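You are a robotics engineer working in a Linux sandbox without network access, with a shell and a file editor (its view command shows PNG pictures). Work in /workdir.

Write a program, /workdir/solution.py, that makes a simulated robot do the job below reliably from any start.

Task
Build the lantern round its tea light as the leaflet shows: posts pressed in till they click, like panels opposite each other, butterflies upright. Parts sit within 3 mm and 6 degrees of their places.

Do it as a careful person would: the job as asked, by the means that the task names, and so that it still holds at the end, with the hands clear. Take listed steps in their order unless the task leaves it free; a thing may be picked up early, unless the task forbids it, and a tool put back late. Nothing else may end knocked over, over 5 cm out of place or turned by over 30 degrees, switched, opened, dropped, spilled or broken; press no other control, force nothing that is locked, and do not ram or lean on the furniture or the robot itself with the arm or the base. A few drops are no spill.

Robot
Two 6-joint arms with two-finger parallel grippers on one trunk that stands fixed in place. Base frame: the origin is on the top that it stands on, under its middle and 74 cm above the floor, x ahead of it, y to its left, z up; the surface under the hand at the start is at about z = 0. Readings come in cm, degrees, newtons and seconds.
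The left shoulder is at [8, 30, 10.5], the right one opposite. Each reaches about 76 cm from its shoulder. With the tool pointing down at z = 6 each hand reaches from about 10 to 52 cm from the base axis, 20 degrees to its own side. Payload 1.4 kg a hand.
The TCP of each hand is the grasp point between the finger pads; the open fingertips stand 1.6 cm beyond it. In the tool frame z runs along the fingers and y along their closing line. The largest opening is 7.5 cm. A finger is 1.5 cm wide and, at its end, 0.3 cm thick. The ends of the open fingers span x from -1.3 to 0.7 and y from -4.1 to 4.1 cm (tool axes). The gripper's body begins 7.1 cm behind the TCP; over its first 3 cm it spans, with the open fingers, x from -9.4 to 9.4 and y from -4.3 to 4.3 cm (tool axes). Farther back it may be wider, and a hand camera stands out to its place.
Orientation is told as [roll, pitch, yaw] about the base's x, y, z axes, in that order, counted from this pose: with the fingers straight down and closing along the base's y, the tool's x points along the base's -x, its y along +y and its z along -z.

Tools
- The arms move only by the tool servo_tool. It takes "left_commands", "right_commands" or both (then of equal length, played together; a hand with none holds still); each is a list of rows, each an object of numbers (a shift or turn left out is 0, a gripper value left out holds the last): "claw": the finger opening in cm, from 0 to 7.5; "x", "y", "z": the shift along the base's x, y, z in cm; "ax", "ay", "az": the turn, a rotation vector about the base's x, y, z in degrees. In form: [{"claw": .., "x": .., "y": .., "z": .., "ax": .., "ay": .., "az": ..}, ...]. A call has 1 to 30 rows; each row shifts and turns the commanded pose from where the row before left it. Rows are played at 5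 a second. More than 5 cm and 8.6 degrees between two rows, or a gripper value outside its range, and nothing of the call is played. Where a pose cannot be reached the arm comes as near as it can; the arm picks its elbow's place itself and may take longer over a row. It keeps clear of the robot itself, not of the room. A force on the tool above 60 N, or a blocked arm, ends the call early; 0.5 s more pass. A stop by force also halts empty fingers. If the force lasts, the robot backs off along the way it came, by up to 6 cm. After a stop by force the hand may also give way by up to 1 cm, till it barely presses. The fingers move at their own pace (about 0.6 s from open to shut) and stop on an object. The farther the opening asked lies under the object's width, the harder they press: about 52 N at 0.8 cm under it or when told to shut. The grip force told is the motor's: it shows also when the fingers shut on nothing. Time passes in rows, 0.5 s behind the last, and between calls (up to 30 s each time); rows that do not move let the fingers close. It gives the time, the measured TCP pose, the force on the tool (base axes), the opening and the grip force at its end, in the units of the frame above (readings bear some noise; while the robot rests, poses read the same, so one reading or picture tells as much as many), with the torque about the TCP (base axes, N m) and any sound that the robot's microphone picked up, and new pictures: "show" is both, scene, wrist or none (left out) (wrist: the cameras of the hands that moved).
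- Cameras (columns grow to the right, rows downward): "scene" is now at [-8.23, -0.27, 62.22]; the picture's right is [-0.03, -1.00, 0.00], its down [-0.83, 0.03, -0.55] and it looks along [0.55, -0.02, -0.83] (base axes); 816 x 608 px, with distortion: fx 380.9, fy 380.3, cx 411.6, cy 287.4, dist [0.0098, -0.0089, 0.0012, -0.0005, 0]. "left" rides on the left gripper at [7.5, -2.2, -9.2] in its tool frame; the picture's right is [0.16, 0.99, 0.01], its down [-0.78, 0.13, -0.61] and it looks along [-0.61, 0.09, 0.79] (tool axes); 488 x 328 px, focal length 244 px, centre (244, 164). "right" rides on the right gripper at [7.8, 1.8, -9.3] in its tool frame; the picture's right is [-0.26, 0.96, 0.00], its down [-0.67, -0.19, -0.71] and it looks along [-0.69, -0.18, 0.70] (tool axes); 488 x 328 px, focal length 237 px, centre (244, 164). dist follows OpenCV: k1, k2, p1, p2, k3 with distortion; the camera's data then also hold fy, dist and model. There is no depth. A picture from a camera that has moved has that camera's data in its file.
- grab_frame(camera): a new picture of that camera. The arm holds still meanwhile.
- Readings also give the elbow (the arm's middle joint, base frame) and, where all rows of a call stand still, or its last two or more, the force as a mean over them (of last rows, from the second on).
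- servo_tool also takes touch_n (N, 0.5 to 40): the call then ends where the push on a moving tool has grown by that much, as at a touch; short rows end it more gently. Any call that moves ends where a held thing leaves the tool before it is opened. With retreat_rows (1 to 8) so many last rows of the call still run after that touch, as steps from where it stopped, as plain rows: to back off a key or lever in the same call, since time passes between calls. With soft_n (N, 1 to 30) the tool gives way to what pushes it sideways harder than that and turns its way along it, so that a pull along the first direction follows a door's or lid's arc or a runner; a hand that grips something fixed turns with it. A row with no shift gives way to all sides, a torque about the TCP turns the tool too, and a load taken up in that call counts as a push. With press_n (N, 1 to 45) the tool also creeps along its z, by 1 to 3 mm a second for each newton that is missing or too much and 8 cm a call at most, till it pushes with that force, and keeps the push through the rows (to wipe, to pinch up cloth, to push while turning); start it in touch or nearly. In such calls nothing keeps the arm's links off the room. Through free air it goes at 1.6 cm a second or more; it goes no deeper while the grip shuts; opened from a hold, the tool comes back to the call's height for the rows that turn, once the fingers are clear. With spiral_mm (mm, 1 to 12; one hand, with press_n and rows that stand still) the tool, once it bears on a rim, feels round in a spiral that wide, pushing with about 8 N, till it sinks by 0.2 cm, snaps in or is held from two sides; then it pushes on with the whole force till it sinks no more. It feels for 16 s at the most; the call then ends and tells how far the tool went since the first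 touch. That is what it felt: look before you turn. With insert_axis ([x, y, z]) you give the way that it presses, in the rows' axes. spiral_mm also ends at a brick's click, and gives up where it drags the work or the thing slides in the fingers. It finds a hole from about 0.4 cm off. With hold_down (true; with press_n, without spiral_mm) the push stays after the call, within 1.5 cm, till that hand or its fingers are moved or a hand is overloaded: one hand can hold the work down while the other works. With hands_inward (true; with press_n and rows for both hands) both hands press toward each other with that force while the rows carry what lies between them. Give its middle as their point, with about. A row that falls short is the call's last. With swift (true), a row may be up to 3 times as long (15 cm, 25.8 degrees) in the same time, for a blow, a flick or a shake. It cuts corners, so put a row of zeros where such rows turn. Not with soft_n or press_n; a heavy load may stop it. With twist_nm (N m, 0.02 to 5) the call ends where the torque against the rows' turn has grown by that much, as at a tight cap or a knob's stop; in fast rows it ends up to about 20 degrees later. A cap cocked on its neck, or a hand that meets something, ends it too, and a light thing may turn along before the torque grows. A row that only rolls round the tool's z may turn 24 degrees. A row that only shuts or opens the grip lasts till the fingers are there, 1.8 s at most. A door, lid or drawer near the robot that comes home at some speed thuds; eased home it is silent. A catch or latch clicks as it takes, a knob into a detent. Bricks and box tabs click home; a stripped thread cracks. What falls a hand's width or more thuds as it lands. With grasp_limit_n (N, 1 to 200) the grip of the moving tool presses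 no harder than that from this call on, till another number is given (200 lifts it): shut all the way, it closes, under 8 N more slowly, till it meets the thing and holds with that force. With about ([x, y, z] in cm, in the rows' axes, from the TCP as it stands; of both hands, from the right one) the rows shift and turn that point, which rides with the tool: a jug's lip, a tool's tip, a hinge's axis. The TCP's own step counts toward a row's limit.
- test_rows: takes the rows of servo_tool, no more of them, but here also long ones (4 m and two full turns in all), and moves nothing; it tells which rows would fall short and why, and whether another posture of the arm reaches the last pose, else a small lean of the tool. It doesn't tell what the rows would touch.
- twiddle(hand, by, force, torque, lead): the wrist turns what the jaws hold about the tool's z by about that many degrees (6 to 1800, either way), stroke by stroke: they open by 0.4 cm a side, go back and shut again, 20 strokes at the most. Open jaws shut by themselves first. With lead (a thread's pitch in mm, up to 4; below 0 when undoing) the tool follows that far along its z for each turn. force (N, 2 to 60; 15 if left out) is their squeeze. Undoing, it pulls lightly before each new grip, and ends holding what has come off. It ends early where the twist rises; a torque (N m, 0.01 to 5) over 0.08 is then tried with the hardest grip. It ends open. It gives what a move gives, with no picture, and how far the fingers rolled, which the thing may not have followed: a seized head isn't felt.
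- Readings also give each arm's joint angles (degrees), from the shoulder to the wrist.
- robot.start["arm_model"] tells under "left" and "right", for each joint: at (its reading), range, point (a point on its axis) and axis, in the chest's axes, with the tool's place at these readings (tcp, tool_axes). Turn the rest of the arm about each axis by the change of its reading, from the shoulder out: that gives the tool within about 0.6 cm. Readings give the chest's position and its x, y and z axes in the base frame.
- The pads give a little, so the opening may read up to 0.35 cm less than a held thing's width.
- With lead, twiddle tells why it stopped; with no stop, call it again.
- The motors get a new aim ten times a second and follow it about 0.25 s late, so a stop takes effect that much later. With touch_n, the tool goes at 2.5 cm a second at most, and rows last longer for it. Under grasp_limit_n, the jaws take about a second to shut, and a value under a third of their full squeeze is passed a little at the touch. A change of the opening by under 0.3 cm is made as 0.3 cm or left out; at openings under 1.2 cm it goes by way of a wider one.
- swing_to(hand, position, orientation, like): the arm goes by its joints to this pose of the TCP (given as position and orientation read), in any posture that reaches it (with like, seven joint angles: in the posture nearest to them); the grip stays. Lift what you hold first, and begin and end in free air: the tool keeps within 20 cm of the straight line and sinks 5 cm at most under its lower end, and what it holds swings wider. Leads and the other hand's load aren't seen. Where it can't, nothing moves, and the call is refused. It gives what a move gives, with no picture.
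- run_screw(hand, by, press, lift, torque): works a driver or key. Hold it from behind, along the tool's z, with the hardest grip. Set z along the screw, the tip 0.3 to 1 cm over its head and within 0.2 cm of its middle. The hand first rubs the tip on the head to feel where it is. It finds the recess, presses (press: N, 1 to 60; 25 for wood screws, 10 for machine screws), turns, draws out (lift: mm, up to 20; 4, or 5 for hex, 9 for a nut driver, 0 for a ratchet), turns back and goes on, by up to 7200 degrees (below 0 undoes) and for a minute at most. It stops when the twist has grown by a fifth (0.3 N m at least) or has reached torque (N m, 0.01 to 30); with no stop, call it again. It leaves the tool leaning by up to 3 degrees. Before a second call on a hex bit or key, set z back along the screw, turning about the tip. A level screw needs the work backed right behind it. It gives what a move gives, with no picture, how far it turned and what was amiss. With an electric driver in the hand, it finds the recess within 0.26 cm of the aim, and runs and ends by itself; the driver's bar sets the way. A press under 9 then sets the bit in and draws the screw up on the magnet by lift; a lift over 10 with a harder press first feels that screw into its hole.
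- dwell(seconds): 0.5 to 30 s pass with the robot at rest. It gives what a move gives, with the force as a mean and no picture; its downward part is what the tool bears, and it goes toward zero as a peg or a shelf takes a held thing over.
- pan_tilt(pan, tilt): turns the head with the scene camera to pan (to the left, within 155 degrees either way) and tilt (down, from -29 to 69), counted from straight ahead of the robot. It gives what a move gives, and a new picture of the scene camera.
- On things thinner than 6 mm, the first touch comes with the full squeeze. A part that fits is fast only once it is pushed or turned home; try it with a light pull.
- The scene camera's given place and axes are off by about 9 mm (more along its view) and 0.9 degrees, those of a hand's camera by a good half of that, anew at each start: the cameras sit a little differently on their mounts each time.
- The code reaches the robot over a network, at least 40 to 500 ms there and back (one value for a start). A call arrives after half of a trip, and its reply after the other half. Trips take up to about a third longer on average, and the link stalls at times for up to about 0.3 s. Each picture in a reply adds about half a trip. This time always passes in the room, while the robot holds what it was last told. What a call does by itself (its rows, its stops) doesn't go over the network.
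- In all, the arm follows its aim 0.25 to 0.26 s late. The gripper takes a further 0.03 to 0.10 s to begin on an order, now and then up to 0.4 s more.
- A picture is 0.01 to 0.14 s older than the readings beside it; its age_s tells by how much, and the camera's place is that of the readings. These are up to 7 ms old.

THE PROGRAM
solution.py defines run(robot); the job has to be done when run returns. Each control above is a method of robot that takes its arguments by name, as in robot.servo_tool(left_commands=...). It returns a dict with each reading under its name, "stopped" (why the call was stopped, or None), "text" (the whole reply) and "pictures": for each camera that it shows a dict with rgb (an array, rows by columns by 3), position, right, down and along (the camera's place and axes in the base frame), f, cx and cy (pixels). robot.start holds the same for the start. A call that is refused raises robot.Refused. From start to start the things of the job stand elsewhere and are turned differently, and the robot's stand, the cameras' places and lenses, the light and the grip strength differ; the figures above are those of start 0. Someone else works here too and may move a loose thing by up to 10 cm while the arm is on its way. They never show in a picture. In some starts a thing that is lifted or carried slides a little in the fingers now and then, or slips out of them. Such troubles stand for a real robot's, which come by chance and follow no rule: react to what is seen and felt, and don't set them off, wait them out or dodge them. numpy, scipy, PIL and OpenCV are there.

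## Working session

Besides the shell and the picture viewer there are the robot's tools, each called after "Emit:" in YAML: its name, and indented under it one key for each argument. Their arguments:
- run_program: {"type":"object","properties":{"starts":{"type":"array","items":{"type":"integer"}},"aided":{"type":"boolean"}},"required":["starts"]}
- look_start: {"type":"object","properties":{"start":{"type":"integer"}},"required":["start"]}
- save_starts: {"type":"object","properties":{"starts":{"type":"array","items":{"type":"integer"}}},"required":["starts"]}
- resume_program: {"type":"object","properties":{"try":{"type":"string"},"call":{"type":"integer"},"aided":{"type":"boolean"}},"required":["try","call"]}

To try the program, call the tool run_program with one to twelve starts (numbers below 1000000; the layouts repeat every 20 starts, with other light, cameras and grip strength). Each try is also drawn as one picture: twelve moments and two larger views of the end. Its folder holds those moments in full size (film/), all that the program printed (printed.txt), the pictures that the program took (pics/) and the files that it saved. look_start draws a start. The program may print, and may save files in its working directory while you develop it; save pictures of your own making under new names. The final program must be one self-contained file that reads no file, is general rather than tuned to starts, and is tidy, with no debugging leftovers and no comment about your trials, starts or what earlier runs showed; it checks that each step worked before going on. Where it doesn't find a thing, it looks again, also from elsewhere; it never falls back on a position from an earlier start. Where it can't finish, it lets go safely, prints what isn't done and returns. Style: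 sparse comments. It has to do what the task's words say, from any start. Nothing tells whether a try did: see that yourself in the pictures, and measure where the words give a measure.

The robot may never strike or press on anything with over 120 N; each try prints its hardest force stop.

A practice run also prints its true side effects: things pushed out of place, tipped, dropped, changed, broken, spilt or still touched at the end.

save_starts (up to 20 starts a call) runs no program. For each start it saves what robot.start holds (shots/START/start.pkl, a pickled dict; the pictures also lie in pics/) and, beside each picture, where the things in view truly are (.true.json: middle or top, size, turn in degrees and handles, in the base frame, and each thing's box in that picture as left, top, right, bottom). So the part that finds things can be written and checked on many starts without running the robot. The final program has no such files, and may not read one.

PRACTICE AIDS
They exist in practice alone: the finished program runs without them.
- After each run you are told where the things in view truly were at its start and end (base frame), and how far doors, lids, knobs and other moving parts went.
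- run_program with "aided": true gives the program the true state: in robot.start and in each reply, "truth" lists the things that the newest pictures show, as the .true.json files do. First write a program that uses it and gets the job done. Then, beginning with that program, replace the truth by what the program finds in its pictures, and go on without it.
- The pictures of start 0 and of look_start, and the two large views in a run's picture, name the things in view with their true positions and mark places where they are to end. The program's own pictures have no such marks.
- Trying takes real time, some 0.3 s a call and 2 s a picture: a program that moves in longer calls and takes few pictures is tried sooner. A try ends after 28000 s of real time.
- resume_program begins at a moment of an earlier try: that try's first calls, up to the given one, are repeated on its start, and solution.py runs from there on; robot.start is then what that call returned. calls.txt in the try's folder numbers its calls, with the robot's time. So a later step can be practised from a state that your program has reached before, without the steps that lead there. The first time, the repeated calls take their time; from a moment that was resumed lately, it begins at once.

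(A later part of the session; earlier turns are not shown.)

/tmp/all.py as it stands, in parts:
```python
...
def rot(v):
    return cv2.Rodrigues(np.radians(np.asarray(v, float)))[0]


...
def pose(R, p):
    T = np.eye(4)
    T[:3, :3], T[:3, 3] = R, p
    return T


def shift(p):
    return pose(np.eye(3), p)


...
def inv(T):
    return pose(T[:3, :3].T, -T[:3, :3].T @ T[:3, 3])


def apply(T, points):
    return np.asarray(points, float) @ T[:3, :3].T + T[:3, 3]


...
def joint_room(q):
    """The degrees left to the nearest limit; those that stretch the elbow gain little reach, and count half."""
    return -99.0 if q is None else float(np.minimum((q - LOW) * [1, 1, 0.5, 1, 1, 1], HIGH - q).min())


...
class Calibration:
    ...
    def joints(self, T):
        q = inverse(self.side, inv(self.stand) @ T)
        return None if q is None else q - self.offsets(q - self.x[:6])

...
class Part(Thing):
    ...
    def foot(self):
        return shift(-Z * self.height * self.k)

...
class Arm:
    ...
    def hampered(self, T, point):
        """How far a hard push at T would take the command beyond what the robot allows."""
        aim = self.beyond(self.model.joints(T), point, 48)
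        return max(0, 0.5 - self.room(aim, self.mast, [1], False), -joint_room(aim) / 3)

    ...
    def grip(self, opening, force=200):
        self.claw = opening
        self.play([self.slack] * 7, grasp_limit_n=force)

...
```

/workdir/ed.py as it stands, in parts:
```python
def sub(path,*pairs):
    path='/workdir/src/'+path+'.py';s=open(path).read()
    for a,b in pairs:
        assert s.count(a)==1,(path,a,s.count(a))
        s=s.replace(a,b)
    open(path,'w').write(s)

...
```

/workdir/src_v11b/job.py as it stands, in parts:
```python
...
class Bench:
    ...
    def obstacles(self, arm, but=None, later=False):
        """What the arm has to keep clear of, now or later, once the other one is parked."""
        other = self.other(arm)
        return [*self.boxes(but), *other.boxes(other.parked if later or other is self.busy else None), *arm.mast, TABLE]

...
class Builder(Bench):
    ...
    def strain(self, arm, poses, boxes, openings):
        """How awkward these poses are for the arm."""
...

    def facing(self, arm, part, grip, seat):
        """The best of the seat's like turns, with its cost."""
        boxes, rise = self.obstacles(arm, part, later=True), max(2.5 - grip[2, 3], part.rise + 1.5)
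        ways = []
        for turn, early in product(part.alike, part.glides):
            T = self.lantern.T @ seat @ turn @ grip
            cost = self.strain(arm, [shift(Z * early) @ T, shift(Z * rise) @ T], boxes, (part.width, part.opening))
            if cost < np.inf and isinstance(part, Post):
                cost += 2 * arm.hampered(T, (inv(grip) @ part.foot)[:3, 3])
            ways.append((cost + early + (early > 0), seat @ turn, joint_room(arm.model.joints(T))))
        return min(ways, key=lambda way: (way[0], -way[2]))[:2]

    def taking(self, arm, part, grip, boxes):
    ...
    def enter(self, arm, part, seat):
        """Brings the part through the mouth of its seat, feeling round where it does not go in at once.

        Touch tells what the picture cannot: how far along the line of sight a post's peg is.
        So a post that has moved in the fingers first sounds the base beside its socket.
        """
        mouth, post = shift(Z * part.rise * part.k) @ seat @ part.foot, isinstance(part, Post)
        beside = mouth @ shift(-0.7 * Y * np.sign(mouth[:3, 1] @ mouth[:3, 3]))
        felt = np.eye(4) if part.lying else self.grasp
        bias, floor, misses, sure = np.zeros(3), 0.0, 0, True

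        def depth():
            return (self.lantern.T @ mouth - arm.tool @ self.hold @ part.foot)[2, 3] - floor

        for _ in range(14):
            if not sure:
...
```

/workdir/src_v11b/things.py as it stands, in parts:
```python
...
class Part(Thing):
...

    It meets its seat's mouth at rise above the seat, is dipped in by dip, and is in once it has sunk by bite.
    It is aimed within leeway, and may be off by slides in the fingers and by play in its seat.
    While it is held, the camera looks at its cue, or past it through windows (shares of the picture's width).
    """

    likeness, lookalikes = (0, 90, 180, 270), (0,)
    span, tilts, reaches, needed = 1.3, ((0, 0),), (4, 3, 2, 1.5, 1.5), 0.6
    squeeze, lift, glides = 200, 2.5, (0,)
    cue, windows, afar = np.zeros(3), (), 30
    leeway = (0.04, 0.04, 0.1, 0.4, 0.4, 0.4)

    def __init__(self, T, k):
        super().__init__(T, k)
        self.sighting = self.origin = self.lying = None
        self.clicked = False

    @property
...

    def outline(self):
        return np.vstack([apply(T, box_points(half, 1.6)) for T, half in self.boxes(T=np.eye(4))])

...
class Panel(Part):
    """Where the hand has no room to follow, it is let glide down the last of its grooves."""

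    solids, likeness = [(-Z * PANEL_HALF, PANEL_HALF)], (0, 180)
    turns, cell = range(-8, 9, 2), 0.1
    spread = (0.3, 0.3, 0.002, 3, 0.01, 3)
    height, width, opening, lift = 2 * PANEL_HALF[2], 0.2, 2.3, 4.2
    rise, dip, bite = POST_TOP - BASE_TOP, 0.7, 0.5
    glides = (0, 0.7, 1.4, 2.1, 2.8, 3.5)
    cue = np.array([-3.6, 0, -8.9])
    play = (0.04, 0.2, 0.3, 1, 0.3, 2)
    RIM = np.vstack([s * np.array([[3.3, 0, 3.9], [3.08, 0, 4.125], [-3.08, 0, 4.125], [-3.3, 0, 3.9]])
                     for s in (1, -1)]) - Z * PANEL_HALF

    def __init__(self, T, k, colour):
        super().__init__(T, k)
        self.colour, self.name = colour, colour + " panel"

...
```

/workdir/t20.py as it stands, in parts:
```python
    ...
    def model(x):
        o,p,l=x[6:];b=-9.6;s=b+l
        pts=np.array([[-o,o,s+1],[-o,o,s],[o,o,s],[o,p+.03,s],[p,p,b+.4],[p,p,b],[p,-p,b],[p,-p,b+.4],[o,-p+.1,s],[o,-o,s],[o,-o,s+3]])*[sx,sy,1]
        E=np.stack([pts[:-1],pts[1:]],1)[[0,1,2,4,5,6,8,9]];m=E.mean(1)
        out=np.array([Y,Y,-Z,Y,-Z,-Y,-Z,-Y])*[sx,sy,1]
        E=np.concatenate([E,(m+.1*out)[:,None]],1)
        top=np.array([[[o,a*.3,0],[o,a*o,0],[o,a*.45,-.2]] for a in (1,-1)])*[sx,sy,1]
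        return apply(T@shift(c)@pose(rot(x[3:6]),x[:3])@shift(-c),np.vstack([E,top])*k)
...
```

```bash
cd /workdir && cat src/arm.py; cat mock.py t90.py t93.py
```

```text
# ---------------------------------------------------------------- moving an arm

MAST = [([0, 0, 0], [5.7, 5.7, 4]), ([0, 0, 0], [4, 4, 11]), ([-8, 0, 30], [10, 4, 36])]


class Failed(Exception):
    """A step that did not work."""


@lru_cache(None)
def hand_points(*openings):
    points = []
    for z in (1.6, 1.0, 0.4, -0.3, -1.1, -2, -3, -4.2, -5.6):
        back = -0.45 - 0.87 * (1.6 - z)
        thick = np.interp(z, [-5, -1.24, 1.6], [2.3, 0.73, 0.28])
        points += [[x, s * (opening / 2 + y), z] for x in np.linspace(back, 0.55, 2 + int(-back))
                   for y in (0, thick) for s in (1, -1) for opening in openings]
    return np.vstack([points, box_points([9.4, 4.3, 0], 1.5) - Z * 7.1,
                      box_points([10.2, 5, 1.2], 3.5) + [0.8, 0, -11.3]])


class Arm:
    """Drives one arm by its joints, allowing for their friction."""

    DRAG = np.array([0.35, 0.75, 0.9, 0.7, 0.7, 0.7])
    BREAKAWAY = np.array([1.2, 1.7, 1.9, 1.2, 1.0, 1.3])
    YIELD = np.array([0.45, 0.8, 0.8, 0.45, 0.45, 0.45])
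    STIFFNESS = np.array([80.0, 80, 80, 10, 10, 10])
    SUBSETS = (np.arange(1, 64)[:, None] >> np.arange(6)) % 2 > 0

    def __init__(self, robot, hand, mat):
        self.robot, self.hand, self.side, self.mat = robot, hand, SIDE[hand], mat
        read = read_pose(robot.start, hand)
        self.lens = View(robot.grab_frame(camera=hand)["pictures"][hand])
        self.model = Calibration(self.side, inv(read) @ self.lens.told)
        self.q = self.aim = inverse(self.side, read)
        self.lead = np.outer([-1, 1], self.DRAG)
        self.breakaway = np.outer([1, 1], self.BREAKAWAY)
        self.claw = 7.5
        self.load = np.zeros((0, 3))
        self.offers = None
        self.drift = np.inf
        self.refused = []
        self.heard = ""
        self.note(robot.start)

    @property
    def tool(self):
        return self.model.tool(self.q)

    @property
    def parking(self):
        return self.model.stand @ tool_pose([26, 44 * self.side, 17], 30 * self.side, 12)

    @property
    def parked(self):
        return self.model.joints(self.parking)

    @property
    def mast(self):
        return [(self.model.stand @ shift(at), half) for at, half in MAST]

    @property
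    def clicked(self):
        return "snap" in self.heard or "click" in self.heard

    @property
    def slack(self):
        """The command that leaves every joint where it is."""
        return self.q + self.lead.mean(0)

    def bearing(self, point):
        return np.degrees(np.arctan2(point[1] - 30 * self.side, point[0] - 6))

    def rates(self, point, q=None):
        """How a point of the tool moves and turns with each joint."""
        q = self.q if q is None else q
        return (carry(self.model.tool(q)[:3, :3] @ point) @ np.kron(np.eye(2), self.model.stand[:3, :3])
                @ jacobian(self.side, q + self.model.x[:6]))

    def frames(self, points, margin):
        """Whether points given in the tool's frame fall within the hand camera's picture."""
        self.lens.T = self.model.mount
        return self.lens.inside(self.lens.project(points), margin).all()

    def note(self, reply, way=()):
        q = inverse(self.side, read_pose(reply, self.hand))
        q = np.delete(reply[self.hand + "_joint angles"], 2) if q is None else q
        for step in np.diff([self.q, *way[:-1], q], axis=0):
            self.model.moved(step)
        self.q, self.reply = q, reply
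        self.opening = reply[self.hand + "_opening"]
        self.force = np.array(reply.get(self.hand + "_mean force", reply[self.hand + "_force"]))
        self.heard += reply["text"].lower()

    def play(self, aims, way=(), **options):
        """Plays joint commands, a row each (more where one is too long); tells whether all ran."""
        rows, steps = [], []
        for a, b in zip([self.aim, *aims], aims):
            g = gap(forward(self.side, b), forward(self.side, a))
            n = int(max(norm(g[:3]) / 4.5, norm(g[3:]) / 8)) + 1
            between = np.linspace(a, b, n + 1)
            for p, q in zip(between, between[1:]):
                g = gap(forward(self.side, q), forward(self.side, p))
                rows.append(dict(zip(("x", "y", "z", "ax", "ay", "az", "claw"), map(float, [*g, self.claw]))))
                steps.append(q)
        for k in range(0, len(rows), 30):
            reply = self.robot.servo_tool(**{self.hand + "_commands": rows[k:k + 30]}, **options)
            short = re.search(r"out of reach.*?row (\d+)", reply["text"])
            if reply["stopped"] or short:
                trace("STOP", reply["stopped"], short and reply["text"][short.start():][:170])
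                self.note(reply)
                self.aim = self.q if reply["stopped"] else [self.aim, *steps[k:]][int(short[1]) - 1]
                self.refused += [self.q] * bool(short)
                self.drift = np.inf
                return False
            self.aim = steps[k:k + 30][-1]
            self.drift += 1
        self.note(reply, way)
        return True

    def follow(self, way):
        """Goes through the joint angles, each joint's command leading by what its friction takes."""
        way = np.array(way)
        speed = np.diff([self.q, *way], axis=0)
        sense = np.clip(speed / 0.05, -1, 1) * (np.ptp([self.q, *way], axis=0) > 0.25)
        aims = way + self.lead.mean(0) + sense * np.diff(self.lead, axis=0)[0] / 2
        if not self.play([*aims, aims[-1]], way):
            return False
        last = speed[-4:]
        for j in np.nonzero((np.abs(last.sum(0)) > 1.5) & (np.abs(sense[-4:].mean(0)) > 0.99))[0]:
            k = int(last[-1, j] > 0)
            self.lead[k, j] += 0.3 * np.clip(self.aim[j] - self.q[j] - self.lead[k, j], -0.5, 0.5)
        return True

    def anchor(self):
        """Resets the robot's command, which drifts from aim call by call; for free air only."""
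        T = forward(self.side, self.aim)
        angles = Rotation.from_matrix(T[:3, :3] @ DOWN).as_euler("xyz", degrees=True)
        with suppress(self.robot.Refused):
            self.note(self.robot.swing_to(hand=self.hand, position=T[:3, 3].tolist(), orientation=angles.tolist(),
                                          like=np.insert(self.aim, 2, 0).tolist()))
            self.drift = 0

    def room(self, q, boxes, openings=(), laden=True):
        """The least distance between the boxes and the arm with its load."""
        places, _, T = chain(self.side, q + self.model.x[:6])
        hand = np.vstack([hand_points(*openings or [round(max(self.opening, self.claw), 1)])] + [self.load] * laden)
        points = apply(T, hand)
        limbs = np.vstack([np.linspace(places[2], places[3], 7), places[4], apply(T, [-4.4, 0, -12.5])])
        far = clearance(apply(self.model.stand, np.vstack([points, limbs])), boxes)
        far[len(points):] -= 4.5
        trunk = np.vstack([np.linspace(places[1], places[2], 12)[:-2], places[0] - Z * 3, places[0] - Z * 8])
        body, camera = points[hand[:, 0] < 1.5], apply(T, self.model.told_mount[:3, 3] + [0.3, 0, -2.8])
        return min(far.min(), norm(body[:, None] - trunk).min() - 5.7, norm(camera - trunk).min() - 6.9)

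    def boxes(self, q=None, opening=None):
        q, half = self.q if q is None else q, (self.opening if opening is None else opening) / 2
        places, turns, T = chain(self.side, q + self.model.offsets(q))
        boxes = [(T @ shift([0.5, 0, -10]), [10, 4.5, 3]), (T @ shift([-4.4, 0, -15]), [3.5, 3.5, 5]),
                 (T @ pose(rot(Y * 41), [-2.7, 0, -3.3]), [1.5, half + 0.8, 5.2]),
                 (T @ shift([-1.5, 0, -4.8]), [2.1, half + 2.3, 2.4]), (shift(places[0] - Z * 3), [4.3, 4.3, 7.5])]
        for a, b in zip(places[1:4], places[2:5]):
            axes = np.array([unit(b - a), turns[1], np.cross(unit(b - a), turns[1])]).T
            boxes.append((pose(axes, (a + b) / 2), [norm(b - a) / 2 + 3, 4, 5]))
        return [(self.model.stand @ T, np.add(half, 0.5)) for T, half in boxes]

    def spaced(self, stops):
        way = []
        for a, b in zip(stops, stops[1:]):
            g = np.abs(jacobian(self.side, (a + b) / 2) @ (b - a))
            n = int(max(norm(g[:3]) / 2.0, norm(g[3:]) / 6, np.abs(b - a).max() / 6)) + 1
            way += list(np.linspace(a, b, n + 1)[1:])
        return way

    def route(self, goal, boxes):
        """The shortest of some raised and drawn-in ways that keeps clear of the boxes."""
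        ends = [self.room(q, boxes) for q in (self.q, goal)]
        tips = [forward(self.side, q)[:3, 3] for q in (self.q, goal)]
        lifts = [[0, -up - back, 1.2 * back, min(up, 18) * bool(len(self.load)) - 0.3 * back, 0, 0]
                 for up in (0, 6, 13, 22, 34) for back in (0, 12, 25, -15)]
        raised = [np.minimum(q + np.array(lifts), np.maximum(q, HIGH - 2.5)) for q in (self.q, goal)]
        ways = [[self.q, a, b, goal] for a, b in product(*raised)]
        ways.sort(key=lambda w: np.abs(np.diff(w, axis=0))[:, 1:3].sum() + norm(w[1] - w[0]) + norm(w[3] - w[2]))
        best = (-99.0, None)
        for stops in ways:
            if min(map(joint_room, stops[1:3])) < min(2, joint_room(self.q), joint_room(goal)):
                continue
            way, worst = self.spaced([q for q, p in zip(stops, [None] + stops) if p is None or norm(q - p) > 0]), 0.0
            for q in way:
                tip = forward(self.side, q)[:3, 3]
                need = min(2.0, *(end - 0.3 + 0.1 * norm(tip - p) for end, p in zip(ends, tips)))
                worst = min(worst, self.room(q, boxes) - need)
                if worst < best[0]:
                    break
            if worst >= 0:
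                return way
            best = max(best, (worst, way), key=first)
        if best[0] < -1.0:
            raise Failed(f"the {self.hand} arm has no clear way")
        return best[1]

    def reach(self, T):
        q = None if T is None else self.model.joints(T)
        if joint_room(q) < 0.5:
            raise Failed(f"a pose is out of the {self.hand} arm's reach")
        return q

    def travel(self, T, boxes):
        if self.drift > 20:
            self.anchor()
        goal = self.reach(T)
        way = [self.q] + self.route(goal, boxes)
        easing = [goal + (way[-2] - goal) * share for share in (0.45, 0.15, 0)]
        if not self.follow(way[1:-1] + easing):
            raise Failed(f"the {self.hand} arm was stopped on its way")

    def line(self, T, step=0.6):
        start = self.tool
        g = gap(T, start)
        n = int(max(norm(g[:3]) / step, norm(g[3:]) / 3)) + 2
        offset = self.q - self.reach(start) if joint_room(self.q) > 1 else 0
        return self.follow([self.reach(nudge(start, g * k / n)) + offset for k in range(1, n + 1)])

    def tap(self, dq):
        """Moves joints by a fraction of a degree, with a brief push that just breaks them loose."""
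        before, rest, at = self.q, self.slack, ((dq > 0).astype(int), np.arange(6))
        dq = np.clip(dq, -0.8, 0.8)
        push = np.sign(dq) * self.breakaway[at] + dq / self.YIELD
        if not self.play([rest, rest + push, rest + dq, rest + dq]):
            return False
        went = (self.q - before) * np.sign(dq)
        short = np.where(went < 0.025, np.abs(dq) + 0.08, np.abs(dq) - went) * (dq != 0)
        self.breakaway[at] = np.clip(self.breakaway[at] + 0.5 * short / self.YIELD, 0.4, 3.0)
        return True

    def trim(self, T, point, leeway):
        """Taps till the tool's point is as at T, within the leeway (3 shifts, 3 turns)."""
        def expected_miss(dq):
            scatter = 0.08 * self.YIELD * (dq != 0) + 0.15 * np.abs(dq)
            return np.sum((miss - J @ dq) ** 2) + np.sum((J * scatter) ** 2)

        for _ in range(14):
            miss = gap(T @ shift(point), self.tool @ shift(point)) / leeway
            J = self.rates(point) / np.array(leeway)[:, None]
            plans = [np.linalg.solve((J * s).T @ (J * s) + 0.3 * np.eye(6), (J * s).T @ miss) for s in self.SUBSETS]
            if np.abs(miss).max() < 1 or not self.tap(min(plans, key=expected_miss)):
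                return

    def nod(self, angles):
        """Moves the shoulder alone, so that friction holds the other joints exactly where they are."""
        rest = self.slack
        return self.play([rest + np.eye(6)[1] * angle for angle in angles])

    def beyond(self, q, point, force):
        """The command with which the tool's point, held up at q, pushes straight down with that force."""
        torque = -np.degrees(self.rates(point, q)[2]) / 100 * force
        return q + self.lead.mean(0) + np.degrees(torque / self.STIFFNESS)

    def hampered(self, T, point):
        """How far a hard push at T would take the command beyond what the robot allows."""
        aim = self.beyond(self.model.joints(T), point, 48)
        return max(0, 0.5 - self.room(aim, self.mast, [1], False), -joint_room(aim) / 3)

    def bear(self, q, point, force):
        aim = np.clip(q - self.q + self.beyond(self.q, point, force), LOW + 0.3, HIGH - 0.3)
        trace_push(self, force)
        return self.play([*np.linspace(self.aim, aim, 4)[1:], aim, aim])

    def relax(self):
        self.play(list(np.linspace(self.aim, self.slack, 4)[1:]))

    def grip(self, opening, force=200):
        self.claw = opening
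        self.play([self.slack] * 7, grasp_limit_n=force)

    def look(self, landmark=None):
        self.play([self.slack], show="wrist")
        view = View(self.reply["pictures"][self.hand])
        if not self.model.ready and not len(self.load):
            self.model.see_fingers(view, self.opening)
        view.T, view.tool = self.model.mount, np.eye(4)
        view.hidden = hand_mask(view, self.opening)
        self.model.place(view, self.q, self.mat, landmark)
        trace_view(self, view)
        return view


from lib import *
cls={c.__name__:c for c in (Leaflet,Lantern,Rack,Post,TeaLight,Roof)}
def builder(s):
    b=Builder.__new__(Builder);b.things=[];b.arms=[];b.held=None
    for c,n,T,kk,w in s['things']:
        if 'Lying' in c: continue
        t=Panel(T.copy(),kk,n.split()[-2]) if 'Panel' in c else cls[c](T.copy(),kk)
        if c=='Lantern': b.lantern=t
        if c=='Rack': b.rack=t
        if c=='Roof': b.roof=t
        (b.things if n==w else b.things[-1].parts).append(t)
    for r in s['arms']:
        a=Arm.__new__(Arm);a.hand=r['hand'];a.side=SIDE[a.hand];a.lens=View(r['pic'])
        a.model=Calibration(a.side,np.eye(4));vars(a.model).update(r['model'])
        a.refused,a.opening,a.claw,a.load,a.offers,a.q,a.lead=r['refused'],r['opening'],r['claw'],np.zeros((0,3)),None,r['q'],r['lead'];b.arms.append(a)
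        if a.hand==s['busy']: b.busy=a
    return b
def sides(b): return [upright([0,0,0],yaw)@shift(np.array([0,SOCKET,BASE_TOP+Panel.height])*b.lantern.k) for yaw in (0,90,180,270)]
from mock import *
S=pickle.load(open('runs/041_start159/snap.pkl','rb'));s=S[-1];b=builder(s)
part=[p for p in b.rack.parts if norm((p.T-s['T'][0])[:3,3])<0.1][0]
print('seat',(b.lantern.T@s['seat'])[:3,3],[a.model.x[:6] for a in b.arms])
for p in b.rack.parts: print([round(b.plan(p,sd)[0],1) for sd in sides(b)],[(b.lantern.T@sd)[:2,3].round(1) for sd in sides(b)])
for arm in b.arms:
    boxes=b.obstacles(arm,part)
    for e,g in part.grips():
        lean=round(np.degrees(np.arcsin(g[0,2])));at=apply(g,PAD)
        if abs(at[2]+3.2)>0.1 or at[0]<-2 or at[0]>-1: continue
        ok=(apply(inv(g),part.outline())[:,2].min()>-6.2,arm.frames(apply(inv(g),part.cue),22))
        o=f'{arm.hand} lean {lean} {int(ok[0])}{int(ok[1])} take {b.taking(arm,part,g,boxes)[0]:.1f} face {b.facing(arm,part,g,s["seat"])[0]:.1f}'
        for turn in part.alike:
            for z in (0,10.2):
                q=arm.model.joints(shift(Z*z)@b.lantern.T@s['seat']@turn@g)
                o+=' | none' if q is None else f' | {q[3:].round().astype(int).tolist()} f{joint_room(q):.0f} r{arm.room(q,boxes,(0.2,2.3),False):.1f}'
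        print(o)
from lib import *
from multiprocessing import Pool
def edges(self, eye):
    foot, knee, top = self.RIM[[7, 0, 1]] * [np.sign(eye[0]), 1, 1]
    sides = [[foot + Y * y, knee + Y * y, foot] for y in (0.1, -0.1)]
    tip, *chamfer = [[a + Y * 0.1, a - Y * 0.1, b] for a, b in ((foot, knee), (knee, top), (top, knee))]
    return Panel.edges(self,eye) + [(self.colour, np.array(sides + [tip] * self.W)), ("blue", np.array(chamfer * 5))]
HeldPanel.edges=edges
def gains(v,p):
    fitted=lambda T:p.fit([v],T,[],p.slides,pivot=p.pad(v,T))
    sights=[Sight(v,lambda T,e=e:apply(T,e*p.k),blur(getattr(v,f),1.2)) for f,e in p.edges(apply(inv(p.T),v.eye)/p.k)]
    for s in sights: s.lay(p.T)
    best=fitted(p.T);out=[]
    for doubt,poses in p.slips(v):
        poses=[T for T in poses if norm((T-p.T)[:3,3])<1.3 and norm(gap(T,p.T)[3:])<8.5]
        poses.sort(key=lambda T:-sum(s.support(T).sum() for s in sights));m=best_fit(map(fitted,poses[:3]))
        g=gap(inv(best.T@p.foot)@m.T@p.foot,np.eye(4));out=[m.share-best.share,g[0],g[2],g[4]]
        if doubt<0.05 and m.share>best.share+doubt: best=m
    return out
def one(d):
    cur=None;cases=[];v=0
    for l in open(d+'/out.txt'):
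        if l.startswith('view'): v=int(l.split()[1])
        if l.startswith('PLAN') and 'panel' in l: cur=dict(d=d,v=[],dips=0,col=l.split()[1])
        if cur is None: continue
        if l.startswith('gauge') and (cur['dips']==0 or d.endswith('t19') and v<99): cur['v'].append(v)
        if l.startswith('DIP'): cur['dips']+=1
        if l.startswith(('DONE','TROUBLE')):
            if cur['v'] and cur['dips']: cases.append(cur)
            cur=None
    if not cases: return []
    L=pickle.load(open(d+'/log.pkl','rb'))
    for c in cases:
        grasp=L[c['v'][0]]['hold'];c['r']=[]
        for i in (c['v'] if d.endswith('t19') else c['v'][-1:]):
            o=L[i];v=mk(o);v.hidden=hand_mask(v,o['open']);k=[t[3] for t in o['things'] if t[0]=='Lantern'][0];r=[]
            for W in (6,16):
                p=HeldPanel(v.tool@grasp,k,c['col']);p.W=W;r+=gains(v,p)
            c['r'].append(r)
    return cases
if __name__=='__main__':
    D=[d for d in sorted(glob.glob('runs/0*')) if os.path.exists(d+'/log.pkl') and 'DIP teal' in open(d+'/out.txt').read() and 'DROPPED' not in open(d+'/out.txt').read()][-45:]
    with Pool(2) as p: C=sum(p.map(one,D,1),[])
    pickle.dump(C,open('t93.pkl','wb'))
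    R=np.array([c['r'][-1] for c in C if c['dips']==1]);print(len(R),D[0])
    for j in (0,4): print([(t,int(((R[:,j]>t)&(np.abs(R[:,j+1])>0.15)).sum())) for t in (0.015,0.025,0.035,0.05,0.07,0.09)])
    for c in C:
        if c['dips']>1 or max(c['r'][-1][0],c['r'][-1][4])>0.035:
            print(c['d'][5:],c['col'],c['v'][-1],'dips',c['dips']);print(np.array(c['r']))
```

```bash
cd /workdir && nproc && sed -i "s#if os.path.exists(d+'/log.pkl') and 'DIP teal'#if os.path.exists(d+'/log.pkl') and os.path.exists(d+'/out.txt') and 'DIP teal'#" t93.py && (OMP_NUM_THREADS=1 OPENBLAS_NUM_THREADS=1 nohup python3 t93.py > t93.out 2>&1 &) ; timeout 400 python3 t90.py
```

```text
2
seat [28.68 -5.09  9.45] [array([-0.2 ,  0.52,  0.08,  0.9 , -1.05,  1.56]), array([-0.49,  0.25,  0.03, -0.52,  0.44,  2.15])]
[np.float64(4.6), inf, inf, inf] [array([24.1,  0.4]), array([23.7, -4.7]), array([28.7, -5.1]), array([29.1, -0.1])]
[np.float64(4.3), inf, inf, inf] [array([24.1,  0.4]), array([23.7, -4.7]), array([28.7, -5.1]), array([29.1, -0.1])]
left lean 2 11 take 0.7 face inf | [70, 88, -79] f18 r0.1 | [96, 88, -80] f-8 r5.5 | [69, 92, 94] f19 r0.0 | [95, 92, 94] f-7 r5.5
left lean 10 11 take 0.7 face inf | [69, 80, -82] f19 r0.3 | [94, 80, -83] f-6 r5.4 | [72, 100, 98] f16 r0.4 | [99, 100, 97] f-11 r5.5
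left lean 16 11 take 0.7 face inf | [68, 74, -85] f20 r-0.1 | [94, 74, -85] f-6 r5.4 | [75, 106, 101] f13 r0.1 | [102, 106, 100] f-14 r5.4
left lean 22 11 take 0.7 face inf | [68, 68, -87] f20 r-0.4 | [93, 68, -88] f-5 r5.4 | [78, 111, 104] f10 r-0.3 | [106, 111, 103] f-18 r5.4
left lean 29 11 take 0.7 face inf | [68, 61, -91] f20 r-0.5 | [93, 61, -91] f-5 r5.4 | [82, 118, 107] f6 r-0.5 | [112, 118, 107] f-24 r5.5
left lean 36 11 take 0.7 face inf | [69, 54, -94] f19 r-0.4 | [93, 54, -94] f-5 r5.5 | [87, 124, 112] f1 r-0.4 | none
left lean 44 11 take 0.7 face inf | [71, 46, -99] f17 r-0.5 | [95, 46, -99] f-7 r5.5 | [94, 130, 118] f-6 r-0.5 | none
right lean 2 11 take inf face inf | [65, 89, -174] f-56 r0.1 | [88, 89, -174] f-56 r5.5 | [63, 89, 5] f25 r0.1 | [87, 89, 5] f1 r5.5
right lean 10 10 take inf face 3.6 | [75, 88, -175] f-57 r0.3 | [99, 88, -175] f-57 r5.4 | [54, 90, 6] f34 r0.4 | [77, 90, 5] f11 r5.4
right lean 16 10 take inf face 4.8 | [83, 87, -175] f-57 r0.0 | [107, 87, -176] f-58 r5.4 | [46, 91, 6] f42 r0.0 | [69, 91, 6] f19 r5.4
right lean 22 10 take inf face 5.2 | [91, 86, -176] f-58 r-0.3 | [116, 87, -176] f-58 r5.4 | [39, 92, 6] f47 r-0.3 | [62, 92, 6] f26 r5.4
right lean 29 10 take 4.5 face 5.4 | [100, 86, -177] f-59 r-0.6 | [127, 86, -177] f-59 r5.5 | [30, 94, 6] f50 r-0.6 | [54, 93, 6] f34 r5.5
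right lean 36 10 take 7.2 face 5.4 | [110, 85, -178] f-60 r-0.4 | none | [21, 95, 6] f42 r-0.4 | [45, 95, 6] f43 r5.5
right lean 44 10 take inf face 6.6 | [122, 85, -178] f-60 r-0.5 | none | [10, 97, 6] f34 r-0.5 | [35, 97, 6] f49 r5.6
```

```bash
cd /workdir && cat ed.py && cat > e200.py <<'EOF'
from ed import *
sub('job',
('''    def facing(self, arm, part, grip, seat):
        """The best of the seat's like turns, with its cost."""
        boxes, rise = self.obstacles(arm, part, later=True), max(2.5 - grip[2, 3], part.rise + 1.5)
        ways = []
        for turn, early in product(part.alike, part.glides):
            T = self.lantern.T @ seat @ turn @ grip
            cost = self.strain(arm, [shift(Z * early) @ T, shift(Z * rise) @ T], boxes, (part.width, part.opening))
            if cost < np.inf and isinstance(part, Post):
                cost += 2 * arm.hampered(T, (inv(grip) @ part.foot)[:3, 3])
            ways.append((cost + early + (early > 0), seat @ turn, joint_room(arm.model.joints(T))))
        return min(ways, key=lambda way: (way[0], -way[2]))[:2]
''',
'''    def slant(self, arm, part, grip, seat):
        """By how much the part has to lean for the wrist to hold it over its seat."""
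        over = shift(Z * (part.rise + 1.5)) @ self.lantern.T @ seat
        return next((a for a in part.slants if joint_room(arm.model.joints(over @ part.leaning(a) @ grip)) > 4), 0)

    def facing(self, arm, part, grip, seat):
        """The best of the seat's like turns, with its cost."""
        boxes, rise = self.obstacles(arm, part, later=True), max(2.5 - grip[2, 3], part.rise + 1.5)
        ways = []
        for side in (seat @ turn for turn in part.alike):
            T, slant = self.lantern.T @ side @ grip, self.slant(arm, part, grip, side)
            raised = shift(Z * rise) @ self.lantern.T @ side @ part.leaning(slant) @ grip
            for early in part.glides:
                cost = self.strain(arm, [shift(Z * early) @ T, raised], boxes, (part.width, part.opening))
                if cost < np.inf and isinstance(part, Post):
                    cost += 2 * arm.hampered(T, (inv(grip) @ part.foot)[:3, 3])
                ways.append((cost + early + (early > 0) + abs(slant) / 2, side, joint_room(arm.model.joints(T))))
        return min(ways, key=lambda way: (way[0], -way[2]))[:2]
'''),
('''        mouth, post = shift(Z * part.rise * part.k) @ seat @ part.foot, isinstance(part, Post)
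''',
'''        leaning, post = part.leaning(self.slant(arm, part, inv(self.hold), seat)), isinstance(part, Post)
        mouth = shift(Z * part.rise * part.k) @ seat @ leaning @ part.foot
'''))
sub('things',
('''    squeeze, lift, glides = 200, 2.5, (0,)
''','''    squeeze, lift, glides, slants = 200, 2.5, (0,), (0,)
'''),
('''    def outline(self):
        return np.vstack([apply(T, box_points''','''    def leaning(self, slant):
        """The turn of its frame that tips it sideways on its foot."""
        return self.foot @ pose(rot(X * slant), 0) @ inv(self.foot)

    def outline(self):
        return np.vstack([apply(T, box_points'''),
('''    """Where the hand has no room to follow, it is let glide down the last of its grooves."""
''','''    """It may enter its grooves at a slant; where the hand has no room to follow, it glides down the last of them."""
'''),
('''    glides = (0, 0.7, 1.4, 2.1, 2.8, 3.5)
''','''    glides, slants = (0, 0.7, 1.4, 2.1, 2.8, 3.5), (0, 2, -2, 4, -4, 6, -6, 8, -8)
'''))
EOF
python3 e200.py && cat lib.py | head -30 && cat build.sh && cat t93.out; sed -n 296,320p src/job.py
```

```text
def sub(path,*pairs):
    path='/workdir/src/'+path+'.py';s=open(path).read()
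    for a,b in pairs:
        assert s.count(a)==1,(path,a,s.count(a))
        s=s.replace(a,b)
    open(path,'w').write(s)

def swap(path,a,b,new):
    path='/workdir/src/'+path+'.py';s=open(path).read()
    i=s.index(a);j=s.index(b,i) if b else len(s)
    open(path,'w').write(s[:i]+new+s[j:])
exec(''.join(open(f'/workdir/src/{n}.py').read() for n in ('kin','view','calib','fit','things','arm','job','dev')))
import pickle,time,json,glob,os,sys
from plot import scatter
np.set_printoptions(linewidth=200,suppress=True,precision=2)
def mk(o):
    v=View(o['pic']);v.T=o['T']
    if 'mount' in o: v.tool=o['T']@inv(o['mount'])
    return v
def crop(v,c,hw,hh,k,segs=(),pts=(),gain=1.0,cols=None):
    M=np.array([[k,0,(hw-c[0])*k],[0,k,(hh-c[1])*k]],float)
    im=cv2.warpAffine(np.clip(v.rgb[...,::-1]*gain,0,255).astype(np.uint8),M,(int(2*hw*k),int(2*hh*k)),flags=cv2.INTER_CUBIC)
    f=lambda uv:tuple(np.clip((M@np.r_[uv,1])*16,-1e6,1e6).astype(int).tolist())
    for s in segs:
        a,b=v.project(np.array(s));cv2.line(im,f(a),f(b),(0,0,255),1,cv2.LINE_AA,4)
    for p in pts: cv2.circle(im,f(p),16,(0,255,255),-1,cv2.LINE_AA,4)
    return im
def scene(s):
    st=pickle.load(open(f'/workdir/shots/{s}/start.pkl','rb'));v=View(st['pictures']['scene']);g=Grid(v);M=upright([0,0,0],g.heading());v.T=M@g.locate(inv(M)@v.T)[0]
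    return v,json.load(open(f'/workdir/shots/{s}/pics/000_scene.true.json'))['things']
SHOTS=sorted(int(d) for d in os.listdir('/workdir/shots') if os.path.exists(f'/workdir/shots/{d}/start.pkl'))
#!/bin/bash
cd /workdir
cat src/{kin,view,calib,fit,things,arm,job}.py > /tmp/all.py
if [ "$1" = final ]; then grep -vE '^\s*trace(_[a-z]+)?\(' /tmp/all.py > solution.py; else cat /tmp/all.py src/dev.py ${1:+src/$1.py} > solution.py; fi
python3 -c "import solution" && wc -l solution.py
168 runs/020_start66
[(0.015, 105), (0.025, 100), (0.035, 96), (0.05, 84), (0.07, 62), (0.09, 40)]
[(0.015, 89), (0.025, 85), (0.035, 79), (0.05, 72), (0.07, 65), (0.09, 53)]
020_start66 teal 65 dips 1
[[ 0.09  0.3   0.22 -2.84  0.02 -0.05  0.2  -1.19]]
020_start66 teal 74 dips 1
[[ 0.05  0.49  0.36 -4.84  0.09  0.5   0.36 -4.83]]
020_start68 teal 76 dips 1
[[ 0.1   0.34  0.34 -3.7   0.15  0.34  0.34 -3.69]]
020_start68 purple 92 dips 1
[[ 0.09  0.28  0.31 -3.78  0.14  0.28  0.3  -3.76]]
020_start68 purple 101 dips 1
[[ 0.07  0.65  0.48 -6.26  0.12  0.57  0.67 -7.74]]
020_start69 teal 73 dips 1
[[ 0.11  0.4   0.32 -4.05  0.11  0.38 -0.19 -4.82]]
020_start69 teal 85 dips 1
[[ 0.17  0.48  0.56 -6.95  0.18  0.48 -0.07 -7.8 ]]
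020_start69 purple 98 dips 1
[[ 0.1   0.3   0.42 -4.62  0.09  0.33 -0.19 -3.91]]
020_start70 teal 78 dips 1
[[ 0.04  0.2   0.25 -2.7   0.01 -0.11  0.34 -1.96]]
020_start70 purple 95 dips 1
[[ 0.06  0.23 -0.32 -2.01 -0.   -0.12  0.38 -1.61]]
020_start71 teal 66 dips 1
[[ 0.12  0.43  0.4  -5.02  0.08  0.44 -0.22 -5.01]]
020_start71 teal 78 dips 1
[[ 0.08  0.37  0.4  -4.91  0.08  0.39 -0.22 -4.08]]
020_start71 purple 86 dips 1
[[ 0.04 -0.02  0.2  -1.42  0.01 -0.07  0.21 -1.29]]
023_start72 teal 61 dips 1
[[ 0.07  0.38  0.32 -3.66  0.12  0.38  0.32 -3.67]]
023_start72 teal 70 dips 1
[[ 0.06  0.34  0.2  -2.88  0.07  0.33 -0.21 -3.69]]
023_start72 purple 78 dips 1
[[-0.01  0.57  0.35 -4.92  0.04  0.57  0.35 -4.93]]
023_start72 purple 86 dips 1
[[ 0.03  0.31  0.3  -3.7   0.09  0.65  0.38 -5.25]]
023_start73 teal 72 dips 1
[[ 0.03  0.33  0.2  -2.94  0.07  0.34  0.2  -2.97]]
023_start73 purple 81 dips 1
[[ 0.02  0.13  0.22 -2.45  0.07  0.39  0.2  -3.11]]
023_start74 teal 67 dips 1
[[ 0.1   0.21  0.22 -2.79  0.09  0.21  0.22 -2.79]]
023_start74 teal 77 dips 1
[[ 0.09  0.18  0.29 -2.52  0.01 -0.14  0.39 -1.53]]
023_start74 purple 86 dips 1
[[ 0.08  0.33  0.24 -2.99  0.13  0.33  0.24 -2.98]]
023_start75 teal 69 dips 2
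[[ 0.11  0.43 -0.42 -4.64  0.13  0.43 -0.42 -4.64]]
023_start75 teal 82 dips 1
[[ 0.05  0.28  0.14 -2.19 -0.   -0.07  0.19 -1.32]]
023_start75 purple 90 dips 1
[[ 0.08  0.24 -0.13 -2.8   0.06  0.22 -0.12 -2.76]]
023_start75 purple 102 dips 1
[[ 0.08  0.28  0.2  -2.56  0.12  0.19 -0.18 -2.47]]
023_start76 teal 77 dips 1
[[ 0.05  0.67  0.48 -6.89  0.1   0.65  0.54 -7.67]]
023_start76 purple 98 dips 1
[[ 0.1   0.28  0.23 -2.95  0.1   0.11  0.05 -3.41]]
023_start77 teal 71 dips 1
[[ 0.04  0.23  0.14 -1.93  0.   -0.06  0.18 -1.27]]
023_start77 purple 88 dips 1
[[ 0.06  0.29  0.14 -2.1  -0.01 -0.12  0.33 -1.65]]
023_start77 purple 100 dips 1
[[ 0.07  0.51  0.29 -4.19  0.09  0.48 -0.27 -4.98]]
023_start80 teal 72 dips 1
[[ 0.09  0.29  0.31 -3.53  0.13  0.29  0.31 -3.53]]
023_start80 purple 80 dips 1
[[ 0.09  0.2   0.16 -1.91  0.   -0.07  0.23 -1.14]]
023_start80 purple 88 dips 1
[[ 0.06  0.24  0.25 -2.69 -0.01 -0.08  0.34 -1.75]]
023_start81 teal 67 dips 1
[[ 0.06  0.16  0.26 -2.4   0.01 -0.1   0.33 -1.64]]
023_start81 teal 75 dips 1
[[ 0.09  0.39  0.44 -4.49  0.14  0.43  0.32 -3.95]]
023_start81 purple 87 dips 1
[[ 0.02  0.05  0.14 -1.49  0.04  0.4   0.27 -3.73]]
023_start81 purple 96 dips 1
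[[ 0.13  0.34  0.41 -4.67  0.11  0.37 -0.17 -4.77]]
023_start82 teal 68 dips 1
[[ 0.1   0.29 -0.39 -2.12  0.08  0.29 -0.29 -2.77]]
023_start82 teal 76 dips 1
[[ 0.06  0.22  0.34 -3.35  0.11  0.26  0.23 -2.73]]
023_start82 purple 94 dips 1
[[ 0.04  0.53 -0.25 -6.51  0.03  0.52 -0.25 -6.48]]
023_start83 teal 70 dips 1
[[ 0.12  0.41  0.29 -4.05  0.14  0.42 -0.28 -4.1 ]]
023_start83 teal 79 dips 1
[[ 0.09  0.36  0.21 -2.98  0.15  0.39  0.2  -3.05]]
023_start83 purple 89 dips 1
[[ 0.08  0.33  0.23 -3.02  0.12  0.33  0.24 -3.01]]
023_start83 purple 97 dips 1
[[ 0.11  0.21  0.37 -3.47  0.12  0.22 -0.2  -2.77]]
023_start85 teal 79 dips 1
[[ 0.07  0.27  0.12 -2.1   0.01 -0.06  0.19 -1.26]]
023_start85 teal 88 dips 1
[[ 0.08  0.61  0.44 -5.86  0.12  0.62  0.44 -5.89]]
023_start85 purple 96 dips 1
[[ 0.1   0.31  0.34 -3.66  0.13  0.36  0.21 -3.08]]
023_start85 purple 107 dips 1
[[ 0.1   0.21  0.25 -2.67  0.02 -0.12  0.34 -1.72]]
028_start84 teal 72 dips 1
[[ 0.06  0.26  0.13 -2.06  0.01 -0.08  0.27 -2.1 ]]
028_start84 teal 84 dips 2
[[-0.01 -0.   -0.    0.01  0.    0.    0.    0.  ]]
028_start84 purple 116 dips 1
[[ 0.07  0.27  0.14 -2.06  0.   -0.04  0.22 -1.17]]
028_start86 teal 72 dips 1
[[ 0.02 -0.01  0.09 -0.55  0.05  0.01  0.02 -0.61]]
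028_start86 purple 83 dips 1
[[ 0.11  0.36  0.29 -3.8   0.04  0.35 -0.19 -4.56]]
028_start87 teal 72 dips 1
[[ 0.11  0.41  0.39 -4.98  0.13  0.43 -0.25 -5.02]]
028_start87 purple 110 dips 1
[[ 0.09  0.31  0.22 -3.   -0.   -0.12  0.39 -2.66]]
028_start89 teal 183 dips 1
[[ 0.05  0.34  0.21 -2.96  0.09  0.36  0.21 -2.99]]
028_start89 teal 195 dips 1
[[ 0.01  0.63  0.35 -5.07  0.05  0.64  0.35 -5.08]]
028_start91 purple 81 dips 1
[[ 0.02  0.23  0.21 -2.75  0.07  0.53  0.29 -4.27]]
028_start91 purple 89 dips 1
[[ 0.11  0.32  0.21 -2.8   0.12  0.09  0.23 -2.15]]
028_start92 teal 73 dips 1
[[ 0.06  0.32  0.23 -2.8   0.09  0.28  0.34 -3.32]]
028_start92 purple 82 dips 1
[[ 0.05  0.23  0.13 -1.83 -0.02 -0.07  0.22 -1.03]]
028_start92 purple 93 dips 1
[[ 0.04  0.22  0.23 -2.65  0.04  0.22  0.23 -2.65]]
028_start93 teal 61 dips 1
[[ 0.09  0.33  0.11 -2.2   0.13  0.34  0.2  -2.9 ]]
028_start93 purple 79 dips 1
[[ 0.06  0.39  0.2  -3.08  0.1   0.42  0.19 -3.15]]
028_start93 purple 88 dips 1
[[ 0.09  0.26  0.23 -2.71  0.02 -0.06  0.27 -1.82]]
028_start94 teal 66 dips 1
[[ 0.09  0.24  0.38 -3.45  0.13  0.27  0.26 -2.81]]
028_start94 teal 74 dips 1
[[ 0.09  0.29  0.25 -2.85  0.12  0.29  0.25 -2.85]]
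028_start94 purple 87 dips 1
[[ 0.05  0.05  0.19 -1.52  0.   -0.07  0.21 -1.18]]
028_start95 teal 66 dips 1
[[ 0.06 -0.05  0.18 -1.34  0.04 -0.08  0.18 -1.25]]
028_start95 teal 74 dips 1
[[ 0.07  0.2   0.13 -1.75  0.   -0.07  0.21 -0.99]]
028_start95 purple 85 dips 1
[[ 0.09  0.37  0.32 -3.81  0.16  0.36  0.33 -3.82]]
028_start95 purple 94 dips 1
[[ 0.08  0.44  0.38 -4.84  0.14  0.47 -0.26 -4.93]]
028_start96 teal 83 dips 1
[[-0.01  0.43  0.88 -4.86  0.05  0.24  0.9  -2.9 ]]
028_start96 teal 95 dips 1
[[ 0.04  0.29  0.28 -3.59  0.07  0.53  0.35 -4.92]]
028_start96 purple 103 dips 1
[[ 0.12  0.32  0.48 -5.78  0.05  0.34 -0.07 -5.84]]
028_start96 purple 111 dips 1
[[ 0.09  0.27  0.3  -3.95  0.08  0.3  -0.13 -4.03]]
029_start84 teal 77 dips 1
[[ 0.05  0.32  0.39 -4.53  0.14  0.6   0.37 -5.19]]
029_start84 teal 86 dips 1
[[ 0.07  0.28  0.21 -2.72  0.12  0.32  0.11 -2.13]]
029_start84 purple 95 dips 1
[[ 0.07  0.19  0.16 -1.86 -0.01 -0.07  0.22 -1.13]]
029_start84 purple 103 dips 1
[[ 0.05  0.11  0.14 -1.57  0.   -0.01  0.1  -0.61]]
029_start87 teal 65 dips 1
[[ 0.1   0.36  0.49 -5.75  0.14  0.36  0.49 -5.72]]
029_start87 teal 75 dips 1
[[ 0.12  0.52  0.48 -6.11  0.13  0.44 -0.11 -7.64]]
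029_start87 purple 84 dips 1
[[ 0.12  0.34  0.24 -3.11  0.09  0.29 -0.29 -3.  ]]
029_start87 purple 93 dips 1
[[ 0.08  0.42  0.3  -4.06  0.13  0.42  0.3  -4.06]]
029_start89 purple 99 dips 1
[[ 0.06  0.3   0.2  -2.82  0.1   0.28  0.28 -3.52]]
029_start90 teal 67 dips 10
[[ 0.11  0.3  -0.25 -3.65  0.11  0.3  -0.25 -3.64]]
029_start90 teal 108 dips 1
[[ 0.04  0.25  0.4  -4.71 -0.01 -0.12  0.36 -3.06]]
029_start90 purple 120 dips 1
[[ 0.09  0.1   0.09 -3.13  0.09  0.07  0.09 -3.04]]
029_start96 teal 79 dips 1
[[ 0.09  0.27  0.2  -2.71  0.09  0.15 -0.04 -2.54]]
029_start96 purple 87 dips 1
[[ 0.1   0.37  0.4  -4.98  0.09  0.39 -0.18 -5.06]]
029_start96 purple 97 dips 1
[[ 0.04  0.22  0.08 -5.68  0.03  0.27 -0.09 -3.99]]
030_start100 teal 84 dips 1
[[ 0.05  0.25  0.11 -1.88  0.09  0.24  0.2  -2.55]]
030_start101 teal 67 dips 1
[[ 0.05  0.37  0.31 -3.76  0.06  0.2  -0.03 -4.09]]
030_start101 teal 77 dips 1
[[ 0.08  0.31  0.35 -3.59  0.12  0.3   0.35 -3.56]]
030_start101 purple 86 dips 2
[[-0.   -0.05  0.19 -1.31 -0.   -0.07  0.19 -1.24]]
030_start101 purple 104 dips 1
[[ 0.11  0.32  0.42 -4.77  0.15  0.36  0.32 -4.02]]
030_start102 teal 74 dips 1
[[ 0.09  0.25  0.13 -2.02  0.14  0.26  0.13 -2.03]]
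030_start102 purple 91 dips 1
[[ 0.06  0.29  0.13 -2.2   0.1   0.3   0.23 -3.06]]
030_start103 teal 72 dips 1
[[ 0.1   0.36  0.21 -3.01  0.09  0.34 -0.21 -3.04]]
030_start103 teal 83 dips 1
[[ 0.07  0.29  0.13 -2.08  0.12  0.29  0.12 -2.09]]
030_start103 purple 93 dips 1
[[ 0.08  0.31  0.13 -2.17  0.12  0.29  0.23 -2.82]]
030_start103 purple 102 dips 1
[[ 0.12  0.33  0.23 -2.92  0.11  0.29 -0.3  -2.88]]
030_start104 purple 96 dips 1
[[ 0.12  0.22  0.37 -3.49  0.15  0.26  0.25 -2.86]]
030_start105 teal 84 dips 1
[[ 0.04  0.12  0.22 -2.5   0.03  0.41  0.38 -4.84]]
030_start106 teal 65 dips 1
[[-0.02  0.42  0.32 -5.49  0.04  0.46  0.24 -4.84]]
030_start106 teal 73 dips 1
[[ 0.09  0.28  0.13 -2.11  0.04  0.3  -0.28 -2.92]]
030_start106 purple 81 dips 1
[[ 0.06  0.15  0.17 -1.82 -0.   -0.13  0.36 -1.79]]
030_start106 purple 89 dips 1
[[ 0.09  0.26  0.26 -2.87  0.01 -0.12  0.36 -1.79]]
030_start107 purple 95 dips 1
[[ 0.04  0.21  0.12 -1.78 -0.01 -0.02  0.1  -0.6 ]]
030_start108 teal 70 dips 1
[[ 0.09  0.22 -0.17 -3.39  0.09  0.24 -0.27 -2.79]]
030_start108 purple 86 dips 1
[[ 0.11  0.38  0.39 -4.61  0.1   0.07  0.15 -4.03]]
030_start108 purple 94 dips 1
[[ 0.    0.23  0.23 -2.84  0.08  0.68  0.57 -7.13]]
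030_start109 teal 85 dips 1
[[ 0.07  0.25  0.05 -1.3   0.11  0.24  0.15 -1.99]]
030_start109 teal 93 dips 3
[[ 0.01  0.42 -0.12 -4.87  0.02  0.23 -0.05 -2.91]]
030_start109 purple 117 dips 1
[[ 0.04  0.05  0.07 -0.9   0.04  0.05  0.07 -0.9 ]]
030_start110 teal 64 dips 1
[[-0.01  0.05  0.14 -1.49  0.07  0.48 -0.34 -5.1 ]]
030_start110 purple 83 dips 1
[[ 0.05  0.22  0.12 -1.8  -0.   -0.05  0.2  -1.13]]
030_start97 teal 67 dips 1
[[ 0.09  0.4   0.3  -4.03  0.13  0.41  0.3  -4.06]]
030_start97 teal 75 dips 4
[[-0.01  0.81  0.44 -6.26  0.09  0.74 -0.38 -6.84]]
030_start97 purple 107 dips 1
[[ 0.1   0.46  0.38 -4.9   0.15  0.43  0.47 -5.63]]
041_start159 teal 71 dips 1
[[ 0.03  0.06  0.08 -0.8   0.09  0.32 -0.37 -2.3 ]]
041_start19 teal 76 dips 1
[[ 0.   -0.   -0.    0.03  0.01 -0.04  0.12 -0.52]
 [ 0.   -0.02  0.1  -0.57  0.   -0.    0.   -0.  ]
 [ 0.01 -0.02  0.11 -0.57  0.01 -0.03  0.11 -0.56]
 [ 0.07  0.18  0.15 -1.79  0.01 -0.07  0.22 -1.06]]
041_start19 teal 98 dips 14
[[ 0.01 -0.26 -0.14  2.12  0.06 -0.28 -0.13  2.15]
 [ 0.05 -0.28 -0.13  2.11  0.1  -0.29 -0.12  2.16]
 [ 0.03 -0.27 -0.13  2.13  0.07 -0.25 -0.24  2.69]
 [ 0.02 -0.31 -0.12  2.2   0.08 -0.29 -0.23  2.78]
 [ 0.06 -0.29 -0.12  2.13  0.11 -0.3  -0.11  2.17]
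 [ 0.03 -0.27 -0.13  2.09  0.08 -0.29 -0.12  2.15]
 [ 0.04 -0.28 -0.12  2.1   0.09 -0.26 -0.24  2.7 ]
 [ 0.06 -0.28 -0.12  2.13  0.09 -0.3  -0.12  2.18]
 [ 0.04 -0.28 -0.12  2.14  0.07 -0.3  -0.12  2.19]
 [ 0.09 -0.3  -0.12  2.17  0.1  -0.24  0.38  1.99]
 [ 0.02 -0.14 -0.18  1.73  0.08 -0.38 -0.08  2.4 ]
 [ 0.03 -0.3  -0.12  2.17  0.1  -0.28 -0.23  2.78]
 [ 0.03 -0.29 -0.12  2.13  0.08 -0.27 -0.23  2.71]
 [ 0.05 -0.28 -0.12  2.14  0.1  -0.27 -0.24  2.72]
 [ 0.06 -0.31 -0.12  2.2   0.11 -0.33 -0.11  2.26]
 [ 0.03 -0.3  -0.12  2.18  0.07 -0.31 -0.12  2.24]
 [ 0.05 -0.28 -0.13  2.14  0.1  -0.3  -0.12  2.19]
 [ 0.03 -0.27 -0.13  2.11  0.07 -0.29 -0.12  2.15]]
                    continue
                cost, turn = self.taking(arm, part, grip, boxes)
                if effort + cost < best[0]:
                    cost += effort + self.facing(arm, part, grip, seat)[0]
                    best = min(best, (cost, arm, turn, grip), key=first)
        return best

    def choose(self, parts, seat):
        """The arm, part and grip for the seat; planned anew if that arm has yet to be calibrated."""
        for _ in range(2):
            plan, part = min(((self.plan(part, seat), part) for part in parts), key=lambda p: p[0][0])
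            if len(plan) == 1:
                raise Failed(f"no arm can bring the {part.name} to its place")
            _, arm, turn, grip = plan
            ready = arm.model.ready
            self.engage(arm)
            if ready:
                break
        trace("PLAN", part.name, plan[0], arm.hand, grip[:3, 3], np.degrees(np.arcsin(grip[0, 2])))
        part.T = part.T @ turn
        return arm, part, grip

    def approach(self, arm, part, grip):
        """Sets the open fingers round the part, once the camera has seen it there; tells whether they got there."""
        arm.claw = part.opening
```

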